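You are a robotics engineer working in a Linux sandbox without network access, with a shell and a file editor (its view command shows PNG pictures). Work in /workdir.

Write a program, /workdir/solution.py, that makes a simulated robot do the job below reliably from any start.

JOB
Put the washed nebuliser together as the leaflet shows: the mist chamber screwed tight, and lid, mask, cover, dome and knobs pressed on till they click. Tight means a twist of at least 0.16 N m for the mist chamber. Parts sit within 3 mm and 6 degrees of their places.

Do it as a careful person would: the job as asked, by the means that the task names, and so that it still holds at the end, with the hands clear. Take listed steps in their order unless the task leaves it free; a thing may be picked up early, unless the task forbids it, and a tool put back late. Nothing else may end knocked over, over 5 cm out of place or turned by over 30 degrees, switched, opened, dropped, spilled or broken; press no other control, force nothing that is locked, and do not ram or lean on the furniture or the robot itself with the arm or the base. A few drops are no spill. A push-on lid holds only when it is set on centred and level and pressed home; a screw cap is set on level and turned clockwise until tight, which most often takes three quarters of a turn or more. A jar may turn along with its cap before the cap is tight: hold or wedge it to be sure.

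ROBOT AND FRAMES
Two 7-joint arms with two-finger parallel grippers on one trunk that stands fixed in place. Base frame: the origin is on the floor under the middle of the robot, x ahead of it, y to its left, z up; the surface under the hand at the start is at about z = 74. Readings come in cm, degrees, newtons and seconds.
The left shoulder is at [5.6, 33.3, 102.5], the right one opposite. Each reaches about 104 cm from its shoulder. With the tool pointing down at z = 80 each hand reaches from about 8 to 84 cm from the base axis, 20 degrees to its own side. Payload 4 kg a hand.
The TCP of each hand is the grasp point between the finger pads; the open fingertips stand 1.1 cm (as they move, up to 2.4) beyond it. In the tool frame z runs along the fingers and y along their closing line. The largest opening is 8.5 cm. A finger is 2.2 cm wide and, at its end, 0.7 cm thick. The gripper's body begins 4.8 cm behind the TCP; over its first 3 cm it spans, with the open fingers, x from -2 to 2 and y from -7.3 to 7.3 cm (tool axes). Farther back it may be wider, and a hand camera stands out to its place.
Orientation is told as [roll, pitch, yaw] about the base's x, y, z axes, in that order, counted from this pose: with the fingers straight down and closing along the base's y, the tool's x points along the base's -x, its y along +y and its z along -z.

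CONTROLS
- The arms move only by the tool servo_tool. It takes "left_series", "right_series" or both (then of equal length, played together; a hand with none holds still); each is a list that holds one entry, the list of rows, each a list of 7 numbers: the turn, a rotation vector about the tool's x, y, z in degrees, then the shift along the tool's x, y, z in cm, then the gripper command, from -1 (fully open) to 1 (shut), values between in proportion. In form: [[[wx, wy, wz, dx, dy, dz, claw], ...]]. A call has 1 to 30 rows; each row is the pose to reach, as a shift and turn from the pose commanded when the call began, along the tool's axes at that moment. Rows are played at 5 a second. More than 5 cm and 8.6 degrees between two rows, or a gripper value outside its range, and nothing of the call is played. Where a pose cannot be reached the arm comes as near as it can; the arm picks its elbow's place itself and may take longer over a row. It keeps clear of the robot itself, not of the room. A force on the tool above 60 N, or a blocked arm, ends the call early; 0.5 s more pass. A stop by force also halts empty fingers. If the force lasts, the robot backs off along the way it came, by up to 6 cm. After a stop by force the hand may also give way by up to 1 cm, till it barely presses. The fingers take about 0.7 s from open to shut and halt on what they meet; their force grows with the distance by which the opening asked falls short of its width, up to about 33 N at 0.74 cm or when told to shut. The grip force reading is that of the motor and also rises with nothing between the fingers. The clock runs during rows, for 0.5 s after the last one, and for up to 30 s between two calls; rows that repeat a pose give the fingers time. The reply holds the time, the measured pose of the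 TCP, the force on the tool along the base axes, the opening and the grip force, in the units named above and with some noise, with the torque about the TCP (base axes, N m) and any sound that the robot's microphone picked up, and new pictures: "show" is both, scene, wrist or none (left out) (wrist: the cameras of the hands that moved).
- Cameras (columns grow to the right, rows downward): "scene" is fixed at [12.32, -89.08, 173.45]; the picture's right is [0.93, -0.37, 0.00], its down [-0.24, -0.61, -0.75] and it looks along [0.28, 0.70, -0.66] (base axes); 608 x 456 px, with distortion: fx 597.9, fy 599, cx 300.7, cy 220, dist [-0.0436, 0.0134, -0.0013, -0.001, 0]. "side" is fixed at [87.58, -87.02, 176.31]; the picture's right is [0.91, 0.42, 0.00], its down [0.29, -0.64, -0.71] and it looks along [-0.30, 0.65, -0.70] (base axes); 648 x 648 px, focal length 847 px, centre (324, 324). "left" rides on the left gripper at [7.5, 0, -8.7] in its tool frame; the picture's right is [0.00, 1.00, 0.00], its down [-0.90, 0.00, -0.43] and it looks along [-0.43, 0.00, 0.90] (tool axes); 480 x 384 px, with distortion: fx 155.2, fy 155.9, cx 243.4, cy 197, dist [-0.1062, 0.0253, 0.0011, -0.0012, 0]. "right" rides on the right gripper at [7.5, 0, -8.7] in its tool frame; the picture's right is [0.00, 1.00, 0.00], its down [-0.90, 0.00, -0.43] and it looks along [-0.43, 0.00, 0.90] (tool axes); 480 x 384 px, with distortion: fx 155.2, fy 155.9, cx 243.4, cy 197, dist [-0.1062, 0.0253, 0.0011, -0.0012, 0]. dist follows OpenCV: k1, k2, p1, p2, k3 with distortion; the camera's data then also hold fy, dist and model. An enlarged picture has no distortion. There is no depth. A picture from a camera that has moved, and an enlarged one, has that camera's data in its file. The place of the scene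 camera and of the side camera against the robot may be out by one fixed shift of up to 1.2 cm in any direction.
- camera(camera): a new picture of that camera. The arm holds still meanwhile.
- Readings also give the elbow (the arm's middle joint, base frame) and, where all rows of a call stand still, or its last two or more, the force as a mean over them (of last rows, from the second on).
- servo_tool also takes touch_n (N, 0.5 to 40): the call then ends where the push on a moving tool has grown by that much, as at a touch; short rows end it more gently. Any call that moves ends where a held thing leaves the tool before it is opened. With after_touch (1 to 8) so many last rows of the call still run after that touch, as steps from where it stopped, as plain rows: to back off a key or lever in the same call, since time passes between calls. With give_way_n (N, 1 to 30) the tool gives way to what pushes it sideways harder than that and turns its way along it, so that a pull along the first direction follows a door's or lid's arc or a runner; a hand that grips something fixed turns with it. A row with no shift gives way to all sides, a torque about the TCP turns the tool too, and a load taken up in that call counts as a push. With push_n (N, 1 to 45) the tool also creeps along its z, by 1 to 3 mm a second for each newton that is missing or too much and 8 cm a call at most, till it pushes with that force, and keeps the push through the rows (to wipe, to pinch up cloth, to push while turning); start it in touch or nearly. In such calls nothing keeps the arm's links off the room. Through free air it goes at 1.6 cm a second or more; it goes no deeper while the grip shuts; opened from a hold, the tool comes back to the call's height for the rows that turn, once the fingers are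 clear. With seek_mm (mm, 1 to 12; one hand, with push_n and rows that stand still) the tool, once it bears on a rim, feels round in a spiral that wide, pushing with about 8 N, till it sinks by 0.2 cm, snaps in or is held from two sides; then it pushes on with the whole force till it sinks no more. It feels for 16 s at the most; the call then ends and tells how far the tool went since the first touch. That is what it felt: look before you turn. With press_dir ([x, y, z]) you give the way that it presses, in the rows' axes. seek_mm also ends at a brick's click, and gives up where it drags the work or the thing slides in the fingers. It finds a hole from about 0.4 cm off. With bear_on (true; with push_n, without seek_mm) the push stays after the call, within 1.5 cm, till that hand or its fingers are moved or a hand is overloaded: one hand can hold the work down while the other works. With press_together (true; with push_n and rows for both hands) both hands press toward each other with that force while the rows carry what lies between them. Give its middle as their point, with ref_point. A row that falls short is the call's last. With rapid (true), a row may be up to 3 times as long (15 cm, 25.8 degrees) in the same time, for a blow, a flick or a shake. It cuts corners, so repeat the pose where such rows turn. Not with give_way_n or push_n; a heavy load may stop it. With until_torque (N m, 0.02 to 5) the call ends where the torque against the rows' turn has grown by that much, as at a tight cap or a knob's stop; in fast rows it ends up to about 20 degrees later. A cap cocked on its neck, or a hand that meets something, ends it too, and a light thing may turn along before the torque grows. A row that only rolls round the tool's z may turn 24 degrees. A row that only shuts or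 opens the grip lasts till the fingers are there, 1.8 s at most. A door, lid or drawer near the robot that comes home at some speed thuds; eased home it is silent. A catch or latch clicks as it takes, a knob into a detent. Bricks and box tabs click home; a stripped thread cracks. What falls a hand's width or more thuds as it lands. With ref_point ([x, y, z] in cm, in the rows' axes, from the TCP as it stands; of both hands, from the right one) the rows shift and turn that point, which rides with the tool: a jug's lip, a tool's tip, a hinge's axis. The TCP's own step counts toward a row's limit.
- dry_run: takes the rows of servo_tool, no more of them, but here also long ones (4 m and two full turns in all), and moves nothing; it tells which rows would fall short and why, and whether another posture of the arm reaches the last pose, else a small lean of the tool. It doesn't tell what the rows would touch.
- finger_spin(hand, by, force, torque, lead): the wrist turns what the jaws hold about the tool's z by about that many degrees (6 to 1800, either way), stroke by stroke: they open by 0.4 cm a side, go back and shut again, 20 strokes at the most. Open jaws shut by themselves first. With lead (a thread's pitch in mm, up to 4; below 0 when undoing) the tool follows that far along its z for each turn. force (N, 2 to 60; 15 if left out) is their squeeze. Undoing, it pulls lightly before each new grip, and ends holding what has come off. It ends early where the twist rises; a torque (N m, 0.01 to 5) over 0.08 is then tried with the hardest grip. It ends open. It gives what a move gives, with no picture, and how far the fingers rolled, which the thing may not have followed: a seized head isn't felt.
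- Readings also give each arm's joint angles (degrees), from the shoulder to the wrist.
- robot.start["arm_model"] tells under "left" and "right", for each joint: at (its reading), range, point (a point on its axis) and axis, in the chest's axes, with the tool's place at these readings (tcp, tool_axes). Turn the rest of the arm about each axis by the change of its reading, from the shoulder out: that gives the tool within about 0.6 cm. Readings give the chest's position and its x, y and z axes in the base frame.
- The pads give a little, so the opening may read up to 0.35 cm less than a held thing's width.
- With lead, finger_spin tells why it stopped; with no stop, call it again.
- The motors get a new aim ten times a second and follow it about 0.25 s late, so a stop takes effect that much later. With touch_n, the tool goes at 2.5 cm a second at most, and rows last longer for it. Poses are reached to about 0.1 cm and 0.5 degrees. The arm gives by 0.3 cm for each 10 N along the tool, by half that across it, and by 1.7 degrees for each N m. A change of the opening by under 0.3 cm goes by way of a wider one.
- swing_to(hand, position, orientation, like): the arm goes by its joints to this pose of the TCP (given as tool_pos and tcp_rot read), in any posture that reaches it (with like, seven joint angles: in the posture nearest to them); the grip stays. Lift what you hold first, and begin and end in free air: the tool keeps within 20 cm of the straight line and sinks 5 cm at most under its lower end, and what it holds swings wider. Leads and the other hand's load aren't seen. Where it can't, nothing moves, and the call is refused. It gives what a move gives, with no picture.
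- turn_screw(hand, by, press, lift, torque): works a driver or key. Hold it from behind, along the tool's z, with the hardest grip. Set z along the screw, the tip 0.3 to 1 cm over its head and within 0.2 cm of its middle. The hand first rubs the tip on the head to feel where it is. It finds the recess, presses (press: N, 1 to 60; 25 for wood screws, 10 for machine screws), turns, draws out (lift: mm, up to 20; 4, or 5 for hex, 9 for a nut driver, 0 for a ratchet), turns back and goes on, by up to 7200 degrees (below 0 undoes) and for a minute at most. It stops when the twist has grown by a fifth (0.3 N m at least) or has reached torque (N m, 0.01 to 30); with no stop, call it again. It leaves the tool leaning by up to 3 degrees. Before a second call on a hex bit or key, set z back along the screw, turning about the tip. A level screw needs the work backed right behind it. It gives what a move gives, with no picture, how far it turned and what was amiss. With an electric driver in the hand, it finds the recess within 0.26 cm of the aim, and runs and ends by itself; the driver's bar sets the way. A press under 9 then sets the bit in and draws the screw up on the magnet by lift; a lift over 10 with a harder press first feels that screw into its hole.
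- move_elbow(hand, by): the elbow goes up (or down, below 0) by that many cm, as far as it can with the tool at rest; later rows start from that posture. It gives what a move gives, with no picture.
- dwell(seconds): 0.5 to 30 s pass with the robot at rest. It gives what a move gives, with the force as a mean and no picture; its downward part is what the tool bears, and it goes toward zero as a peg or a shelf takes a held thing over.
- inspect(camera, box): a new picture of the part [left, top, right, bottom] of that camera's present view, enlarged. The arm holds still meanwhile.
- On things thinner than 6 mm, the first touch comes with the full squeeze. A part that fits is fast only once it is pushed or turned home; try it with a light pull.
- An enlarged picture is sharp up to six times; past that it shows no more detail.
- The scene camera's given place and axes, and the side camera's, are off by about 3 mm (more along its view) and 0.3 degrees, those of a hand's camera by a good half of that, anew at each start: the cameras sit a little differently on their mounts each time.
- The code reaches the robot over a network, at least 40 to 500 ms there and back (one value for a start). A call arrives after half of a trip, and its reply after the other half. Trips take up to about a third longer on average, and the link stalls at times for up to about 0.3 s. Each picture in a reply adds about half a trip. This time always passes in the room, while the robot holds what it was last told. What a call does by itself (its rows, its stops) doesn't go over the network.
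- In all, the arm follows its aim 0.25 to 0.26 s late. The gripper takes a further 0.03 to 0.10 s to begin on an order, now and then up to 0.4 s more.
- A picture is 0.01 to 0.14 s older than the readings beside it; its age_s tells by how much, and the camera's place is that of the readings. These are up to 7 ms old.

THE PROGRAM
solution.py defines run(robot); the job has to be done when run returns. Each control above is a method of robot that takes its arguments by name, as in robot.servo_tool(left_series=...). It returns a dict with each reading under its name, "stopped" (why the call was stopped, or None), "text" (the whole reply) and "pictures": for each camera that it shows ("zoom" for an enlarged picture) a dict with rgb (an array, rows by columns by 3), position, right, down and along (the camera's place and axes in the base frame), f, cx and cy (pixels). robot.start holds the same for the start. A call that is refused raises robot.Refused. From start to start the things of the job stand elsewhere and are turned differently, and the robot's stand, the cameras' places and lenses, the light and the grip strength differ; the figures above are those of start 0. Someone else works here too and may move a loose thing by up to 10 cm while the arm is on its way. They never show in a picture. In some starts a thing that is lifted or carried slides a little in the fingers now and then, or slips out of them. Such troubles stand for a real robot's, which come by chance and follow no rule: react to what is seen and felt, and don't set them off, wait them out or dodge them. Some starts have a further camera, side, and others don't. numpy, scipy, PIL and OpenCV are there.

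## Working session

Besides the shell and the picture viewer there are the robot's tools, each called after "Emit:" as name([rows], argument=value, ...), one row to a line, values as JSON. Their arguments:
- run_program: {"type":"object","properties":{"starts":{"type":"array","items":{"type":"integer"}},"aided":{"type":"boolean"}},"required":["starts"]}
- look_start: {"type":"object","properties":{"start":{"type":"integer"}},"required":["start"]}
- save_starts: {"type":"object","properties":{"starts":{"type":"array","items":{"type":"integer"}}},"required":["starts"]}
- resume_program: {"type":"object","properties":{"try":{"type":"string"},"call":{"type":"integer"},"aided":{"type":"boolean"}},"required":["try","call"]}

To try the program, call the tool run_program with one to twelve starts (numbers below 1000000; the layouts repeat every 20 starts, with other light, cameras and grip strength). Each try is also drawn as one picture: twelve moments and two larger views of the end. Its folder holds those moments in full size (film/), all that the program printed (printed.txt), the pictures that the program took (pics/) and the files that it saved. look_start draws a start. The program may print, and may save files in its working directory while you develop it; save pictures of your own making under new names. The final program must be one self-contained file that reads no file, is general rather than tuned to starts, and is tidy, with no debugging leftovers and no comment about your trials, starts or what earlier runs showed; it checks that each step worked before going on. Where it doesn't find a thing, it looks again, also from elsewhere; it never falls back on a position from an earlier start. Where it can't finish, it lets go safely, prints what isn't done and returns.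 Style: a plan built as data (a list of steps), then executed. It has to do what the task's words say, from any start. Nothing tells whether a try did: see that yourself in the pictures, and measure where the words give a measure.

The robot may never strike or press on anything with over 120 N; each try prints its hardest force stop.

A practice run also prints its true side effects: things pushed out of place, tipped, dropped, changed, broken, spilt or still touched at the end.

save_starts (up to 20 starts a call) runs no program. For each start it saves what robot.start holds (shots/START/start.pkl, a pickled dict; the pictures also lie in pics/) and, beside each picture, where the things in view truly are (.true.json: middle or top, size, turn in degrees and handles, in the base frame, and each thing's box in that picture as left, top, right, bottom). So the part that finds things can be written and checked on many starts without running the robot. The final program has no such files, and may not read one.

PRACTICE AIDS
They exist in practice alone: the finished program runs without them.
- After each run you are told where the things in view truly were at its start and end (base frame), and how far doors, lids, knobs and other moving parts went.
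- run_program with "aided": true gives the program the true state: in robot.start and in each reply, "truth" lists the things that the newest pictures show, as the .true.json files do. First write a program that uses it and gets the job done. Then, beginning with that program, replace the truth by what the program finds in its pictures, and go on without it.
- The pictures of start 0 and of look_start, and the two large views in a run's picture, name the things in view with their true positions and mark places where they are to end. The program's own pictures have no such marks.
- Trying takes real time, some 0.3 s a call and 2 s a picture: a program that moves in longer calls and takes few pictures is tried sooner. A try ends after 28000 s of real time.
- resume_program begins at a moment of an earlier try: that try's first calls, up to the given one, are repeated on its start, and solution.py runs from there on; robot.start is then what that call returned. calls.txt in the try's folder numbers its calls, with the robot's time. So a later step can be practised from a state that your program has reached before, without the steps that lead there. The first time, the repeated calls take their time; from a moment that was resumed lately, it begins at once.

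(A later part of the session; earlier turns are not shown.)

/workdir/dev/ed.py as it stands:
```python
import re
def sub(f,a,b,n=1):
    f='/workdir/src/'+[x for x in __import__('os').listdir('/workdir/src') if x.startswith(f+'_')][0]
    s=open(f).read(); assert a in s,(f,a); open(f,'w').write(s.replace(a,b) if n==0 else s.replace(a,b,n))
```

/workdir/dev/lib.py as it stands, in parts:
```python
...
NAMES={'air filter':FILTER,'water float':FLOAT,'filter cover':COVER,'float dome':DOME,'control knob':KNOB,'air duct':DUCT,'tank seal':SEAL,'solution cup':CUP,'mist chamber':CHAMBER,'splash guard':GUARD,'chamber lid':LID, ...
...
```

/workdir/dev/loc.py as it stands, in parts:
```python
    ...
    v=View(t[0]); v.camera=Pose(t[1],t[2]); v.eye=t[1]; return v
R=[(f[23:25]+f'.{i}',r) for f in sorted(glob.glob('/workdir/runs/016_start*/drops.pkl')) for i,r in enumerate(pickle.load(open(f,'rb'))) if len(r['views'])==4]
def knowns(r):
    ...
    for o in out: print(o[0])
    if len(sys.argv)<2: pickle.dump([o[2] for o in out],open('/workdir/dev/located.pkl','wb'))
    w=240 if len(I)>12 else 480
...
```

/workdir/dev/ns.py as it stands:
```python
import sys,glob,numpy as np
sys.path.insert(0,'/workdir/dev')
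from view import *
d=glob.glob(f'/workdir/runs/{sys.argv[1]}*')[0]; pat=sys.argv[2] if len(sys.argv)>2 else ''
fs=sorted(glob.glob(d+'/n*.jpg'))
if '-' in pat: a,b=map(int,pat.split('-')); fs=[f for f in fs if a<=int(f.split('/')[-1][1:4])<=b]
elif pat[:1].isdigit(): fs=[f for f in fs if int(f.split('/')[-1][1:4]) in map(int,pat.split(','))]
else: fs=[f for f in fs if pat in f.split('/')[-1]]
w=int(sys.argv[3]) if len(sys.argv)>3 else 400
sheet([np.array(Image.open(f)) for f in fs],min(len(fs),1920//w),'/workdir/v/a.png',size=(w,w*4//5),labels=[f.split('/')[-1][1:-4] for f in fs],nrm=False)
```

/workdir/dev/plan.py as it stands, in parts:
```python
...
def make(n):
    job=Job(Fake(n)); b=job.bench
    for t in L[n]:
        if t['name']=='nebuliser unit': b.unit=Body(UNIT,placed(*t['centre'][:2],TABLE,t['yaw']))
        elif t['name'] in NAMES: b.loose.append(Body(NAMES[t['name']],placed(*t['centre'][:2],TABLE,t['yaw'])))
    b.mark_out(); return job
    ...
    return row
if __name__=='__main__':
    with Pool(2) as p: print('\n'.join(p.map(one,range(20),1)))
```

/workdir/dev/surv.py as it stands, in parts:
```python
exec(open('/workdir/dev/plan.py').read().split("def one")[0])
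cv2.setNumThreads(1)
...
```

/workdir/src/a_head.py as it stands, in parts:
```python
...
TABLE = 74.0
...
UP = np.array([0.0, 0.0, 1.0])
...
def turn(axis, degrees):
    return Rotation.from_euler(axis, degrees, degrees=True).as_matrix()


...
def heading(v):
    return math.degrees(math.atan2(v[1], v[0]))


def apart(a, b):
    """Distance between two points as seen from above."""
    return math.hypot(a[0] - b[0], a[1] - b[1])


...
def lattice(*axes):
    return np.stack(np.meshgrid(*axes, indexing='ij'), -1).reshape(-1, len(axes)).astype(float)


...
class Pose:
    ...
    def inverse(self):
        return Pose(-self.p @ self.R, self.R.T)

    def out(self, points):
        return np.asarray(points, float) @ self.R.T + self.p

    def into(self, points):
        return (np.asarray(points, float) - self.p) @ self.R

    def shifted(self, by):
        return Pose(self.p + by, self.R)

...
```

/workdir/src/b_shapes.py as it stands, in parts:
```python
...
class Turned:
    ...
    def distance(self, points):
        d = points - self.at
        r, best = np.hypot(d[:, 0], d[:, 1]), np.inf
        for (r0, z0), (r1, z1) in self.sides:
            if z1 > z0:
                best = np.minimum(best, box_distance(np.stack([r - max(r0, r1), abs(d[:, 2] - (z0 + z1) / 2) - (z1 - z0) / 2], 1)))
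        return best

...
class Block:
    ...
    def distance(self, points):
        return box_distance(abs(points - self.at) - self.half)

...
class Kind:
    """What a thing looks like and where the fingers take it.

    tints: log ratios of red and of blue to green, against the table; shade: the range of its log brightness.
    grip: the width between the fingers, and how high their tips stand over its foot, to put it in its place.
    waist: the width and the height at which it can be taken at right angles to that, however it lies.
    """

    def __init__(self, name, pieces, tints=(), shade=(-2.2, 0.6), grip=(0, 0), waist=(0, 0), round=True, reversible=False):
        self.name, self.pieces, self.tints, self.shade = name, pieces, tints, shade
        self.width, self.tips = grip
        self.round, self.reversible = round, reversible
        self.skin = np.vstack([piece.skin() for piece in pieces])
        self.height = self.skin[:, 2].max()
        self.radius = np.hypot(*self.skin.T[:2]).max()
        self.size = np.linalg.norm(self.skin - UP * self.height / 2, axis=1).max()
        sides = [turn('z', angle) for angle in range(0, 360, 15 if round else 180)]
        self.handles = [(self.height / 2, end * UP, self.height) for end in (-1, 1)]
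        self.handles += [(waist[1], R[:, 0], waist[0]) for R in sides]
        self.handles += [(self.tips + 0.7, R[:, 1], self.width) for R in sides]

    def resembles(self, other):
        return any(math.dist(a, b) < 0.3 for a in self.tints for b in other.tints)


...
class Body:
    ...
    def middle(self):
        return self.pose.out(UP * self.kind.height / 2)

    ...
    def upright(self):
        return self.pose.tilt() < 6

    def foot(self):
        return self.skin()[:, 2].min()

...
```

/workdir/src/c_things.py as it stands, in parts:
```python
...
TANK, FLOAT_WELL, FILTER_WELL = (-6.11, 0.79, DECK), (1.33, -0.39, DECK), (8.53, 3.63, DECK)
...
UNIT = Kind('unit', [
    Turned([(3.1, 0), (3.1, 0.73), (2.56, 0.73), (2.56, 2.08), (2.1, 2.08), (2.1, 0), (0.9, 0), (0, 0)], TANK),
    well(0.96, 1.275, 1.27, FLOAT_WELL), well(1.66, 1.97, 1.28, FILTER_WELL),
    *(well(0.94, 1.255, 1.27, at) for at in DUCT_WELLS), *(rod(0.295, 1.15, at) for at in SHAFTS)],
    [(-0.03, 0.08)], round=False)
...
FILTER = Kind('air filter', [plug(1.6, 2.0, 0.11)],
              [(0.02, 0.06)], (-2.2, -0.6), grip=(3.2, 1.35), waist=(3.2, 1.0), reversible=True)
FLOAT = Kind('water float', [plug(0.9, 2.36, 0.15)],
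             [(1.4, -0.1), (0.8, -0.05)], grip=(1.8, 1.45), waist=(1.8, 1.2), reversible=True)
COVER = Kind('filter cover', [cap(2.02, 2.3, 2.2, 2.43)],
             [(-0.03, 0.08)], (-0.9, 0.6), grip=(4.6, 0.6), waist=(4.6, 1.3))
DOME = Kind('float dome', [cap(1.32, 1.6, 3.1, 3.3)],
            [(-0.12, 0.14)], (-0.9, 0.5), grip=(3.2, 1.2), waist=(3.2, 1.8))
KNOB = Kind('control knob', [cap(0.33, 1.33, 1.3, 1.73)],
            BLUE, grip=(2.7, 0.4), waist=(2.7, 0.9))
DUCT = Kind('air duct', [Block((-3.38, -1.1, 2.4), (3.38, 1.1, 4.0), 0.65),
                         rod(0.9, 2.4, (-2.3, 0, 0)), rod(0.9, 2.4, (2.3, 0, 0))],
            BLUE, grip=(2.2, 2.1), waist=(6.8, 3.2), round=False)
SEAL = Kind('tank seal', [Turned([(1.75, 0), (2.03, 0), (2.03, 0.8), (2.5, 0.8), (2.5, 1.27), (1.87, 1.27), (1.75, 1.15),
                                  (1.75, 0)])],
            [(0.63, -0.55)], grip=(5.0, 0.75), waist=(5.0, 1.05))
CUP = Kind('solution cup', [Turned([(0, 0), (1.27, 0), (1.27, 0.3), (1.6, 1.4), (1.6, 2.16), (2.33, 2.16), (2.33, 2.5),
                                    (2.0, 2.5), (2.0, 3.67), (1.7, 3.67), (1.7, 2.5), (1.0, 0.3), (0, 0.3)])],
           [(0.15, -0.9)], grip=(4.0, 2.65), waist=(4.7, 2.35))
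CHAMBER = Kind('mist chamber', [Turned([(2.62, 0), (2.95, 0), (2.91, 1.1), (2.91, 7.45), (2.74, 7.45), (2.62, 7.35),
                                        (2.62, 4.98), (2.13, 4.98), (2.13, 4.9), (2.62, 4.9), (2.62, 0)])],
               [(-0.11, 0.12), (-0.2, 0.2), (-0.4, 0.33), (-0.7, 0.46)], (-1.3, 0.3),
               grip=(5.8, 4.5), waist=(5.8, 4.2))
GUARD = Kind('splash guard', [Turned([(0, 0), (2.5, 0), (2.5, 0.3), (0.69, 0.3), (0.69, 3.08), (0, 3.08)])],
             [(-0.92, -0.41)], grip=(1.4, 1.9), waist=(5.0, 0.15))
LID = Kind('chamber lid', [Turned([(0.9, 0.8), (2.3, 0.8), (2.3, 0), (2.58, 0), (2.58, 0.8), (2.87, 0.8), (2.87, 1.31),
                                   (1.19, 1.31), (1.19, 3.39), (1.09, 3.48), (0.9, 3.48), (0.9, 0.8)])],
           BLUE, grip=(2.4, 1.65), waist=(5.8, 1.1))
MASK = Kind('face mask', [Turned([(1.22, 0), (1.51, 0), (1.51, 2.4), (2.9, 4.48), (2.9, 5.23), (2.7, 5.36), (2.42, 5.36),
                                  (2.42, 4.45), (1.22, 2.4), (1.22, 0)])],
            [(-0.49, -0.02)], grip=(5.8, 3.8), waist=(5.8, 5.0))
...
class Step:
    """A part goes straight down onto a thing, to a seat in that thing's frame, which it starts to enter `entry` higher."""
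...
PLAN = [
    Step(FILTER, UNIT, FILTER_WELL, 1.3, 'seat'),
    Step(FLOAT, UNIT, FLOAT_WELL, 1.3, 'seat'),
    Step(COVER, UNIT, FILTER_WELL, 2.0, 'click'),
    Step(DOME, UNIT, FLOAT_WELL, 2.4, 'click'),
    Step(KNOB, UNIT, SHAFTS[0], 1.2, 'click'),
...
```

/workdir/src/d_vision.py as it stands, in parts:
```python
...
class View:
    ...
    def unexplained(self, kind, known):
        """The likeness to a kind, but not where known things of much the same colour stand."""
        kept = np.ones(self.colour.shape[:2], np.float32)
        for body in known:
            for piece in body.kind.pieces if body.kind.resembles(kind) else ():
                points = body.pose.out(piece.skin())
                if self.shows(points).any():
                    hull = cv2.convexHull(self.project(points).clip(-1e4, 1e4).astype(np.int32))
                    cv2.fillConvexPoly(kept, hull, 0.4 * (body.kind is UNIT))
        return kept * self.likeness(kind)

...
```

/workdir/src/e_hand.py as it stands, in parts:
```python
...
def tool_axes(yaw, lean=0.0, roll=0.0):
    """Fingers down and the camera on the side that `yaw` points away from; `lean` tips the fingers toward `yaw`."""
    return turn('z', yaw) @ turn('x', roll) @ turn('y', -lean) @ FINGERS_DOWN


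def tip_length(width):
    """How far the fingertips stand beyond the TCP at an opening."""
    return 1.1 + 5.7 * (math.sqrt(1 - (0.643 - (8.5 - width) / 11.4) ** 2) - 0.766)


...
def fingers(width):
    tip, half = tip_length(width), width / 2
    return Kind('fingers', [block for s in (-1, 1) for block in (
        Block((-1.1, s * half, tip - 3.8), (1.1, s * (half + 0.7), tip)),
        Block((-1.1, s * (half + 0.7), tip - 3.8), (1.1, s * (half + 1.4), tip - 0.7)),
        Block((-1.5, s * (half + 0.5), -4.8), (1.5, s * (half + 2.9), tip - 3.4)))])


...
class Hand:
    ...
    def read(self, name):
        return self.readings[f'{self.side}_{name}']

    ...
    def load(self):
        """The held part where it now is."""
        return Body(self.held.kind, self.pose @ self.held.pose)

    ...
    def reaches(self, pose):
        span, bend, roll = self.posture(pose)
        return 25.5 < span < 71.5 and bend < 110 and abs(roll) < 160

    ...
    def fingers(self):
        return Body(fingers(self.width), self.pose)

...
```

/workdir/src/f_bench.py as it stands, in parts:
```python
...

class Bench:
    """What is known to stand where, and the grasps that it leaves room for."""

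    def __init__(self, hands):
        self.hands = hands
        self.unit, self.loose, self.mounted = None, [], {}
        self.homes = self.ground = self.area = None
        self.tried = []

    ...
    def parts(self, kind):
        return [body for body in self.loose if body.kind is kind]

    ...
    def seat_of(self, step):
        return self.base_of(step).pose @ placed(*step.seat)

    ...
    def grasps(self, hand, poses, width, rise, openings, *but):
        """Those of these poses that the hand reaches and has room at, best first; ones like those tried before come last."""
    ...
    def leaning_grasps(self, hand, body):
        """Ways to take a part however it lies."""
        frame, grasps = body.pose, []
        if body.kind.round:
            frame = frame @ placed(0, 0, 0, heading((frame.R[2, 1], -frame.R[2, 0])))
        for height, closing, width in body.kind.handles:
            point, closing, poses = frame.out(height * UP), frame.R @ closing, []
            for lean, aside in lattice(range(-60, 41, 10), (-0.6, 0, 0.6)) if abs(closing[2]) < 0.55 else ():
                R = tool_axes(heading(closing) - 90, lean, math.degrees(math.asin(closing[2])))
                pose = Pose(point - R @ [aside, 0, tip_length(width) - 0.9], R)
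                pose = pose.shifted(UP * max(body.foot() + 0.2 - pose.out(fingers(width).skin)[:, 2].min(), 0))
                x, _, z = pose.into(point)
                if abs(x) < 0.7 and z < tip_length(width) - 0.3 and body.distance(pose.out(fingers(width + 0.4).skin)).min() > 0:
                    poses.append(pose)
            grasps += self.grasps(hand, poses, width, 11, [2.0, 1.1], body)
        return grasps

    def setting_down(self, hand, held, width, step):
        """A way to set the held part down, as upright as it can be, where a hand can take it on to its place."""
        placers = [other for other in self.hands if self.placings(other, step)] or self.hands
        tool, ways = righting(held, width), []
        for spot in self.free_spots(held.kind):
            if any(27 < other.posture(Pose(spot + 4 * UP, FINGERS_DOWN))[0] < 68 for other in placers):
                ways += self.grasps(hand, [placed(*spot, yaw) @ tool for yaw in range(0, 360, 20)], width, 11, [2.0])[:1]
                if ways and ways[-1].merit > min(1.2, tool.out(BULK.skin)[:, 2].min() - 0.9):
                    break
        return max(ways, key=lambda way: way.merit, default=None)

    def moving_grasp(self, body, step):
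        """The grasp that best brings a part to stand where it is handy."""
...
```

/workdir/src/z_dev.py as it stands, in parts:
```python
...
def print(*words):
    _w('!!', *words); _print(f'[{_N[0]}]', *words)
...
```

```bash
cd /workdir; grep -h -B3 "fell short" runs/019_start[12]/log.txt | cut -c1-330; grep -h "search chamber lid" runs/019_start3/log.txt | head -3 | cut -c1-250;  grep -h "examine chamber lid" runs/019_start3/log.txt | head -1; python dev/ns.py 019_start3 111,112,113,114,116,246 320
```

```text
#[41] grip 0.78 [-0.26 -0.1   0.15]
364.9 r servo n=16  -> [30.02, 10.58, 90.09] [-3.0, 50.1, 137.5] F[-0.3, 0.0, -0.2] w2.67 J[93, 52, 17, 74, 30, 83, -132] right hand out of reach, approached as far as the arm can: row 14 (row 14: the arm would meet the other arm; short by 1.2 cm and 3.0 degrees)
365.7 r servo n=7 {'touch_n': 6} -> [29.95, 10.57, 90.04] [-2.6, 50.0, 137.8] F[-0.1, -0.5, -0.8] w2.67 J[93, 53, 17, 74, 29, 83, -132] right hand out of reach, approached as far as the arm can: row 1 (row 1: the arm would meet the other arm; short by 2.0 cm and 2.0 degrees)
!! control knob: the hand fell short
--
#[42] unit 0.69 [0. 0. 0.]
379.0 r servo n=20  -> [31.15, 9.71, 89.96] [22.5, 46.8, 169.7] F[1.0, -0.2, 0.3] w2.67 J[93, 53, 20, 75, 28, 82, -109] right hand out of reach, approached as far as the arm can: row 17 (row 17: the arm would meet the other arm; short by 1.3 cm and 6.0 degrees)
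379.8 r servo n=7 {'touch_n': 6} -> [31.14, 9.72, 89.96] [22.4, 46.7, 169.8] F[-0.6, 0.7, 0.6] w2.67 J[93, 53, 20, 75, 28, 82, -109] right hand out of reach, approached as far as the arm can: row 1 (row 1: the arm would meet the other arm; short by 2.0 cm and 4.0 degrees)
!! control knob: the hand fell short
--
500.4 l servo n=25  -> [39.14, -14.61, 87.98] [-39.6, -5.7, 85.8] F[-0.5, 0.1, -0.2] w3.17 J[95, 45, 33, 94, -154, -38, -176] left hand out of reach, approached as far as the arm can: row 21 (row 21: the arm would meet the robot's body; short by 0.1 cm and 10.0 degrees)
501.4 l servo n=12  -> [39.15, -14.59, 87.99] [-39.6, -5.7, 85.8] F[-0.3, -0.1, -0.2] w3.17 J[95, 45, 33, 94, -154, -38, -176] left hand out of reach, approached as far as the arm can: row 1 (row 1: the arm would meet the robot's body; short by 0.1 cm and 8.0 degrees)
502.3 l servo n=18 {'touch_n': 6} -> [39.15, -14.59, 87.99] [-39.6, -5.7, 85.8] F[0.8, -0.4, -0.4] w3.17 J[95, 45, 33, 94, -154, -38, -176] left hand out of reach, approached as far as the arm can: row 1 (row 1: the arm would meet the robot's body; short by 0.5 cm and 8.0 degrees)
!! float dome: the hand fell short
#[113] search chamber lid [] [array([49.39, -2.16, 91.12]), array([75.51, 17.84, 76.12])]
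#[117] search chamber lid [] []
#[118] search chamber lid [] [array([76.07, 17.47, 76.12])]
#[114] examine chamber lid 0.69 0.0 [49.39 -2.16 91.12] [50.39  0.23 78.53] 152
```

View /workdir/v/a.png

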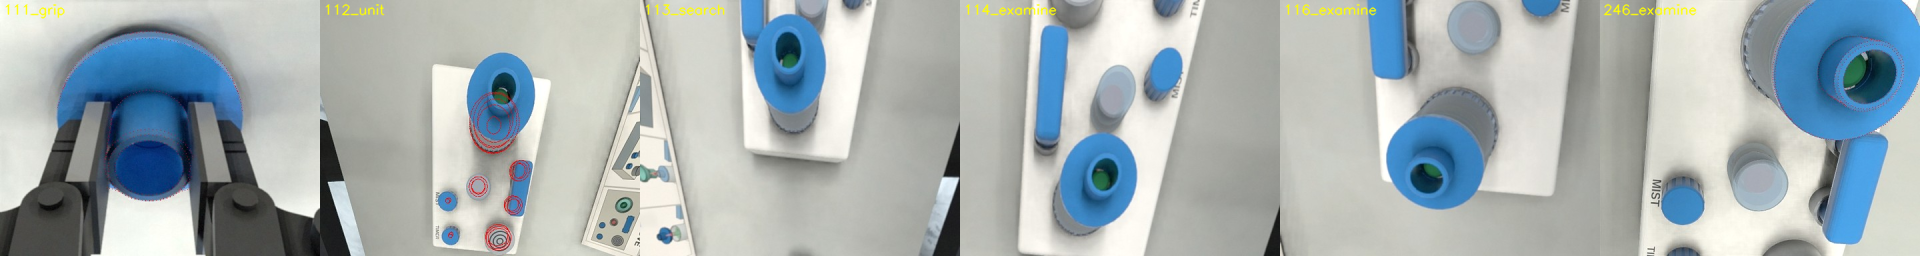

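```bash
cd /workdir && python dev/sum.py 019 | fold -w 4000 | tr '|' '\n' | grep -c SEEK; python dev/sum.py 018 | tr '|' '\n' | grep SEEK; for d in runs/019*; do grep "^#" $d/log.txt | grep -B5 -A1 "seek" | cut -c1-150; echo; done | head -70
```

```text
6
 knob t0.97 t0.95 SEEK-0.03 P12:-0.05 
 seal t0.54 t0.39 SEEK-0.07 P2:-0.08 
#[49] grip 0.97 [-0.03 -0.07  0.  ]
#[50] hold control knob (0.77, array([-0.01, -0.03, -0.08]), 0.3) (0.93, array([-0.12, -0.03,  0.1 ]), 4.7) SLID
#[51] base 0.81 [0.11 0.17 0.  ]
#    touch 3 [-0.08 -0.06  0.88]
#    touch 7 [ 0.01 -0.04  0.94]
#    seek [-0.14  0.1  -0.18]
#    press 12 [-0.14  0.1  -0.18] snap

#[86] grip 0.43 [-0.01  0.03  0.  ]
#[87] hold control knob (0.55, array([-0.  , -0.  , -0.14]), 0.1) (0.69, array([ 0.48,  0.01, -1.99]), 32.5) 
#[88] base 0.85 [-0.12 -0.09  0.  ]
#    touch 3 [0.02 0.05 1.35]
#    touch 7 [-0.04  0.02  1.33]
#    seek [-0.39 -0.09  0.32]
#    press 12 [-0.42 -0.11  0.08] snap

#[48] grip 0.98 [-0.01  0.    0.  ]
#[49] hold control knob (0.87, array([-0.  , -0.03, -0.  ]), 0.7) (0.93, array([-0.11, -0.03,  0.09]), 0.6) 
#[50] base 0.89 [0.01 0.02 0.  ]
#    touch 3 [-0.08 -0.    1.04]
#    touch 7 [ 0.01 -0.01  1.03]
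#    seek [-0.01  0.07  0.01]
#    press 12 [-0.01  0.06  0.01] snap
--
#[60] grip 0.37 [-0.01 -0.2   0.  ]
#[61] hold air duct (0.46, array([ 0.01, -0.05, -0.12]), 0.2) (0.6, array([-0.98, -0.05,  0.38]), 0.9) 
#[62] base 0.78 [0.07 0.   0.  ]
#    touch 3 [-0.02  0.    1.48]
#    touch 7 [0.01 0.   1.46]
#    seek [-0.35  0.04  0.05]
#    press 2 [-0.35  0.    0.05] 

#[26] grip 0.89 [0.   0.12 0.  ]
#[27] hold filter cover (0.85, array([ 0.01, -0.05,  0.01]), 0.2) (0.86, array([ 0.08, -0.04, -0.05]), 3.2) 
#[28] base 0.84 [-0.01  0.07  0.  ]
#    touch 3 [ 0.03 -0.01  1.21]
#    touch 7 [ 0.08 -0.03  1.18]
#    seek [ 0.02 -0.09 -0.03]
#    press 12 [ 0.02 -0.09 -0.03] snap
--
#[71] grip 0.94 [-0.02  0.13 -0.  ]
#[72] hold tank seal (0.94, array([ 0.01,  0.04, -0.02]), 0.5) (0.94, array([ 0.02,  0.04, -0.04]), 0.6) 
#[73] base 0.85 [ 0.14 -0.11  0.  ]
#    touch 3 [-0.01  0.04  0.57]
#    touch 7 [0.02 0.02 0.51]
#    seek [ 0.   -0.04  0.  ]
#    press 2 [ 0.   -0.03  0.  ] 
```

```bash
cd /workdir && python - <<'E'
exec(open('/workdir/dev/ed.py').read())
sub('d',"0.4 * (body.kind is UNIT))","0.4 * (body.kind is UNIT or body.kind.tints != kind.tints))")
sub('d','"""The likeness to a kind, but not where known things of much the same colour stand."""','"""The likeness to a kind, toned down where known things of much the same colour stand."""')
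sub('b',"    waist: the width and the height at which it can be taken at right angles to that, however it lies.","    waists: further widths, with their heights, at which it can be taken when it lies otherwise.")
sub('b',"waist=(0, 0), round","waists=(), round")
sub('b',"[(waist[1], R[:, 0], waist[0]) for R in sides]","[(height, R[:, 0], width) for width, height in waists for R in sides]")
s=open('/workdir/src/c_things.py').read()
s=re.sub(r"waist=(\([^)]*\))",r"waists=[\1]",s).replace("[(5.0, 1.05)]","[(5.0, 1.05), (4.1, 0.2)]").replace("[(5.8, 5.0)]","[(5.8, 5.0), (3.0, 1.0)]").replace("[(4.7, 2.35)]","[(4.7, 2.35), (3.2, 1.5)]")
open('/workdir/src/c_things.py','w').write(s)
s=open('/workdir/src/f_bench.py').read(); i=s.index("        for height, closing, width in body.kind.handles"); j=s.index("    def setting_down")
s=s[:i]+'''        for height, closing, width in body.kind.handles:
            poses = pinches(body, frame.out(height * UP), frame.R @ closing, width)
            grasps += self.grasps(hand, poses, width, 11, [2.0, 1.1], body)
        return grasps

'''+s[j:]
s=s.replace('''class Bench:''','''def pinches(body, point, closing, width):
    """Poses of the tool that have a point of a body between the pads, the fingertips clear of it and of what it lies on."""
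    tip = tip_length(width)
    for lean, aside in lattice(range(-60, 41, 10), (-0.6, 0, 0.6)) if abs(closing[2]) < 0.55 else ():
        R = tool_axes(heading(closing) - 90, lean, math.degrees(math.asin(closing[2])))
        deepest = Pose(point - R @ [aside, 0, tip - 0.9], R)
        least = max(body.foot() + 0.2 - deepest.out(fingers(width).skin)[:, 2].min(), 0)
        for pose in (deepest.shifted((least + rise) * UP) for rise in (0, 0.2, 0.4)):
            x, _, z = pose.into(point)
            if abs(x) < 0.9 and z < tip - 0.3 and body.distance(pose.out(fingers(width + 0.4).skin)).min() > 0:
                yield pose
                break


class Bench:''')
open('/workdir/src/f_bench.py','w').write(s)
sub('e',"        return 25.5 < span < 71.5 and bend < 110 and abs(roll) < 160","""        from_other_arm = apart(pose.p - self.length * pose.R[:, 2], self.shoulder * [1, -1, 1])
        return 25.5 < span < 71.5 and 12 < bend < 110 and abs(roll) < 160 and from_other_arm > 28""")
E
cat > dev/lies.py <<'E'
exec(open('/workdir/dev/plan.py').read().split("def one")[0])
LIES={FILTER:[90],FLOAT:[90],COVER:[90,180],DOME:[90,180],KNOB:[90,180],DUCT:[90,180],SEAL:[90,180],CUP:[64,106,180],CHAMBER:[90,180],GUARD:[122],LID:[130,180],MASK:[73,180]}
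def plan(b,body,step):
    t=time.time(); b.loose.append(body); g=b.moving_grasp(body,step)
    if not g: return 'NONE'
    held=Body(body.kind,g.pose.inverse()@body.pose); b.loose.remove(body); w=b.setting_down(g.hand,held,g.width,step)
    return f"w{g.width:.1f} lean{180-g.pose.tilt():.0f}>{180-w.pose.tilt():.0f} room{g.room:.1f} ->{(w.pose@held.pose).tilt():.0f} {time.time()-t:.0f}s"
def one(a):
    kind,tilt=list(LIES)[a[0]],a[1]; out=f'{kind.name} {tilt}: '
    for n,yaw in ((4,20),(3,120)):
        job=make(n); b=job.bench; step=[s for s in PLAN if s.part is kind][0]
        for s in PLAN[:PLAN.index(step)]: b.loose.remove(b.parts(s.part)[0]); b.mounted[s]=Body(s.part,b.seat_of(s))
        old=b.parts(kind)[0]; b.loose.remove(old)
        body=Body(kind,Pose(old.pose.p,turn('z',yaw)@turn('x',tilt))); body.pose=body.pose.shifted([*(old.middle-body.middle)[:2],TABLE-body.foot()])
        out+=plan(b,body,step)+' | '
    return out
KN={k.name:k for k in NAMES.values()}
R=[(f[23:25]+f'.{i}',r) for f in sorted(glob.glob('/workdir/runs/016_start*/drops.pkl')) for i,r in enumerate(pickle.load(open(f,'rb'))) if len(r['views'])==4]
LOC=pickle.load(open('/workdir/dev/located.pkl','rb'))
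def two(i):
    tag,r=R[i]; kind=KN[r['name']]; body=Body(kind,Pose(*LOC[i][1:]))
    if body.upright(): return ''
    job=make(int(tag[:2])); b=job.bench; b.unit.pose=Pose(*r['unit']); b.loose=[Body(KN[n],Pose(p,R)) for n,p,R in r['loose']]
    return f'{tag} {kind.name} {body.pose.tilt():.0f}@{body.middle[2]:.0f}: '+plan(b,body,Step(kind,UNIT,TANK,2,'seat'))+'\n'
if __name__=='__main__':
    with Pool(2) as p:
        print('\n'.join(p.map(one,[(i,t) for i,k in enumerate(LIES) for t in LIES[k]],1)))
        print(''.join(p.map(two,range(len(R)),1)))
E
OMP_NUM_THREADS=1 python dev/lies.py;  OMP_NUM_THREADS=1 python dev/exam.py 019_start3:114,147,180,210
```

```text
air filter 90: w3.2 lean33>55 room1.1 ->5 5s | w3.2 lean20>60 room2.0 ->10 6s | 
water float 90: w1.8 lean30>60 room2.0 ->0 3s | w1.8 lean10>55 room1.1 ->25 6s | 
filter cover 90: w4.6 lean30>60 room2.0 ->0 4s | w4.6 lean52>40 room2.0 ->0 3s | 
filter cover 180: w4.6 lean50>40 room2.0 ->90 7s | NONE | 
float dome 90: w3.2 lean30>60 room2.0 ->0 7s | w3.2 lean18>60 room0.3 ->20 7s | 
float dome 180: w3.2 lean40>60 room0.9 ->80 12s | w3.2 lean30>60 room2.0 ->90 14s | 
control knob 90: w2.7 lean52>40 room2.0 ->0 2s | w2.7 lean18>60 room2.0 ->20 6s | 
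control knob 180: w2.7 lean40>55 room0.9 ->85 7s | w2.7 lean40>40 room2.0 ->100 9s | 
air duct 90: w6.8 lean30>60 room1.0 ->0 3s | w6.8 lean20>60 room1.1 ->10 2s | 
air duct 180: w6.8 lean30>55 room2.0 ->95 3s | w6.8 lean30>55 room2.0 ->95 2s | 
tank seal 90: w5.0 lean40>50 room2.0 ->0 6s | w4.1 lean18>55 room1.6 ->25 7s | 
tank seal 180: w4.1 lean30>60 room2.0 ->90 4s | w4.1 lean30>60 room2.0 ->90 8s | 
solution cup 64: w4.7 lean28>51 room1.6 ->0 9s | w4.7 lean30>34 room2.0 ->0 7s | 
solution cup 106: w3.2 lean48>55 room1.0 ->13 9s | w4.7 lean42>60 room0.9 ->7 9s | 
solution cup 180: w4.7 lean40>60 room0.9 ->80 17s | w4.7 lean40>60 room0.9 ->80 13s | 
mist chamber 90: w5.8 lean25>60 room1.2 ->10 4s | w5.8 lean33>60 room2.0 ->0 5s | 
mist chamber 180: w5.8 lean60>40 room2.0 ->80 7s | w5.8 lean40>60 room1.1 ->80 14s | 
splash guard 122: w5.0 lean40>55 room1.7 ->27 3s | w1.4 lean30>60 room2.0 ->32 6s | 
chamber lid 130: w2.4 lean30>60 room2.0 ->40 4s | w5.8 lean41>55 room1.3 ->36 5s | 
chamber lid 180: w5.8 lean20>60 room1.9 ->100 9s | w5.8 lean40>60 room1.0 ->80 15s | 
face mask 73: w5.8 lean17>60 room1.0 ->2 9s | w5.8 lean40>33 room2.0 ->0 5s | 
face mask 180: w3.0 lean40>60 room2.0 ->80 16s | w3.0 lean40>60 room2.0 ->80 10s | 
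12.0 air filter 112@84: w3.2 lean30>55 room0.6 ->27 8s
12.1 water float 90@75: w1.8 lean20>40 room2.0 ->30 2s
12.3 float dome 110@83: w3.2 lean40>60 room0.7 ->10 9s
12.4 control knob 90@82: w2.7 lean42>50 room0.2 ->0 6s
12.10 chamber lid 41@84: w2.4 lean20>21 room1.1 ->0 8s
12.11 face mask 180@77: w3.0 lean40>60 room1.4 ->80 11s
13.1 water float 90@75: w1.8 lean0>60 room1.1 ->30 2s
13.2 filter cover 180@75: w4.6 lean30>60 room1.1 ->90 18s
13.3 float dome 87@76: w3.2 lean50>37 room2.0 ->0 2s
13.5 air duct 178@76: w2.2 lean10>60 room2.0 ->111 1s
13.6 tank seal 177@76: w4.1 lean40>60 room1.9 ->77 5s
13.7 solution cup 66@76: w4.0 lean29>52 room1.2 ->0 8s
13.9 chamber lid 70@77: w5.8 lean30>58 room0.4 ->0 5s
16.0 air filter 18@82: w3.2 lean27>20 room0.5 ->0 20s
16.1 water float 89@75: w1.8 lean18>40 room1.6 ->39 3s
16.4 control knob 90@82: w2.7 lean40>50 room0.4 ->0 6s
16.5 air duct 85@83: w6.8 lean33>54 room0.0 ->0 2s
16.6 tank seal 177@76: w4.1 lean40>60 room1.2 ->77 7s
16.7 solution cup 65@76: w4.7 lean30>35 room1.7 ->0 8s
16.8 mist chamber 91@77: w5.8 lean25>60 room2.0 ->11 3s
16.9 splash guard 125@82: w5.0 lean40>55 room0.8 ->30 5s
16.11 face mask 180@77: w3.0 lean40>60 room2.0 ->80 13s
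17.0 air filter 120@76: w3.2 lean0>60 room1.1 ->60 5s
17.1 water float 91@82: w2.4 lean20>0 room0.2 ->90 3s
17.5 control knob 42@83: w2.7 lean44>2 room0.3 ->0 7s
17.6 air duct 81@75: w6.8 lean10>60 room-0.1 ->31 2s
17.7 tank seal 70@76: w5.0 lean40>30 room1.0 ->0 10s
17.11 face mask 26@84: w5.8 lean10>16 room2.0 ->0 12s

/019_start3:114 lid true ([50.2, -0.2, 90.4], 0) err 0.1 tilt 0 score 0.81 col 0.89 32s
/019_start3:147 lid true ([50.2, -0.2, 90.4], 0) err 0.1 tilt 1 score 0.81 col 0.89 33s
/019_start3:180 lid true ([50.2, -0.2, 90.4], 0) err 0.1 tilt 0 score 0.85 col 0.90 27s
/019_start3:210 lid true ([50.2, -0.2, 90.4], 0) err 0.1 tilt 0 score 0.84 col 0.89 28s
```

```bash
cd /workdir && ls -la . src dev && wc -l src/*.py && cat build.sh
```

```text
.:
total 124
drwxr-xr-x 10 agent agent  4096 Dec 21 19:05 .
drwxr-xr-x 22 root  root   4096 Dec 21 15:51 ..
-rw-r--r--  1 agent agent   132 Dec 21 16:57 build.sh
drwxr-xr-x  2 agent agent  4096 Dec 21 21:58 dev
drwxr-xr-x  3 agent agent  4096 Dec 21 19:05 old
drwxr-xr-x  2 agent agent  4096 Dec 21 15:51 pics
drwxr-xr-x 56 agent agent  4096 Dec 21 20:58 runs
drwxr-xr-x 22 agent agent  4096 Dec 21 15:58 shots
-rw-r--r--  1 agent agent 78124 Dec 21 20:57 solution.py
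drwxr-xr-x  2 agent agent  4096 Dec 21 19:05 src
drwxr-xr-x  3 agent agent  4096 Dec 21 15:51 start0
drwxr-xr-x  2 agent agent  4096 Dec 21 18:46 v

dev:
total 19652
drwxr-xr-x  2 agent agent     4096 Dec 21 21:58 .
drwxr-xr-x 10 agent agent     4096 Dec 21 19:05 ..
-rw-r--r--  1 agent agent     2723 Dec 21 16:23 base.py
-rw-r--r--  1 agent agent      239 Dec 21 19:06 ed.py
-rw-r--r--  1 agent agent     1653 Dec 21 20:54 exam.py
-rw-r--r--  1 agent agent      529 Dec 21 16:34 g1.py
-rw-r--r--  1 agent agent     2869 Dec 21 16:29 g2.py
-rw-r--r--  1 agent agent      854 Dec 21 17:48 holds.py
-rw-r--r--  1 agent agent      589 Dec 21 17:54 holdtest.py
-rw-r--r--  1 agent agent      895 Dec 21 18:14 ins.py
-rw-r--r--  1 agent agent    50939 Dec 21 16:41 layouts.pkl
-rw-r--r--  1 agent agent     1193 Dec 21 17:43 lib.py
-rw-r--r--  1 agent agent     1998 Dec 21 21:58 lies.py
-rw-r--r--  1 agent agent     1673 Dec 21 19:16 loc.py
-rw-r--r--  1 agent agent     8824 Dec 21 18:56 located.pkl
-rw-r--r--  1 agent agent     5688 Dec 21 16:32 mot.py
-rw-r--r--  1 agent agent      660 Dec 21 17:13 ns.py
-rw-r--r--  1 agent agent     1491 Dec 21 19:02 pick.py
-rw-r--r--  1 agent agent     1800 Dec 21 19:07 plan.py
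-rw-r--r--  1 agent agent     6127 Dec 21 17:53 prof.py
-rw-r--r--  1 agent agent 19922618 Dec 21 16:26 profiles.pkl
-rw-r--r--  1 agent agent     1401 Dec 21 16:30 reach.py
-rw-r--r--  1 agent agent     1201 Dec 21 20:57 rec.py
-rw-r--r--  1 agent agent     1309 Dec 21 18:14 sum.py
-rw-r--r--  1 agent agent     1195 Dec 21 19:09 surv.py
-rw-r--r--  1 agent agent     1013 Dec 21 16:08 t1.py
-rw-r--r--  1 agent agent     2600 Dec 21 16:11 t2.py
-rw-r--r--  1 agent agent     2662 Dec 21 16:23 t3.py
-rw-r--r--  1 agent agent     1358 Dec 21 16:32 t4.py
-rw-r--r--  1 agent agent     2693 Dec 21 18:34 t5.py
-rw-r--r--  1 agent agent     1463 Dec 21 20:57 t6.py
-rw-r--r--  1 agent agent     1457 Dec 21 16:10 view.py
-rw-r--r--  1 agent agent     5417 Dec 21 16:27 vis.py

src:
total 104
drwxr-xr-x  2 agent agent  4096 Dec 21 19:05 .
drwxr-xr-x 10 agent agent  4096 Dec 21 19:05 ..
-rw-r--r--  1 agent agent  2127 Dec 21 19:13 a_head.py
-rw-r--r--  1 agent agent  8468 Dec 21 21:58 b_shapes.py
-rw-r--r--  1 agent agent  4355 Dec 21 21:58 c_things.py
-rw-r--r--  1 agent agent 17705 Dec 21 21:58 d_vision.py
-rw-r--r--  1 agent agent  9753 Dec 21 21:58 e_hand.py
-rw-r--r--  1 agent agent 10120 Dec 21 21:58 f_bench.py
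-rw-r--r--  1 agent agent 22339 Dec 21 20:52 g_job.py
-rw-r--r--  1 agent agent  2256 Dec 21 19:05 z_dev.py
   86 src/a_head.py
  193 src/b_shapes.py
   76 src/c_things.py
  316 src/d_vision.py
  208 src/e_hand.py
  193 src/f_bench.py
  447 src/g_job.py
   42 src/z_dev.py
 1561 total
cd /workdir; cat src/[a-y]_*.py src/z_dev.py > solution.py; python -m pyflakes solution.py 2>/dev/null; python -c "import solution"
```

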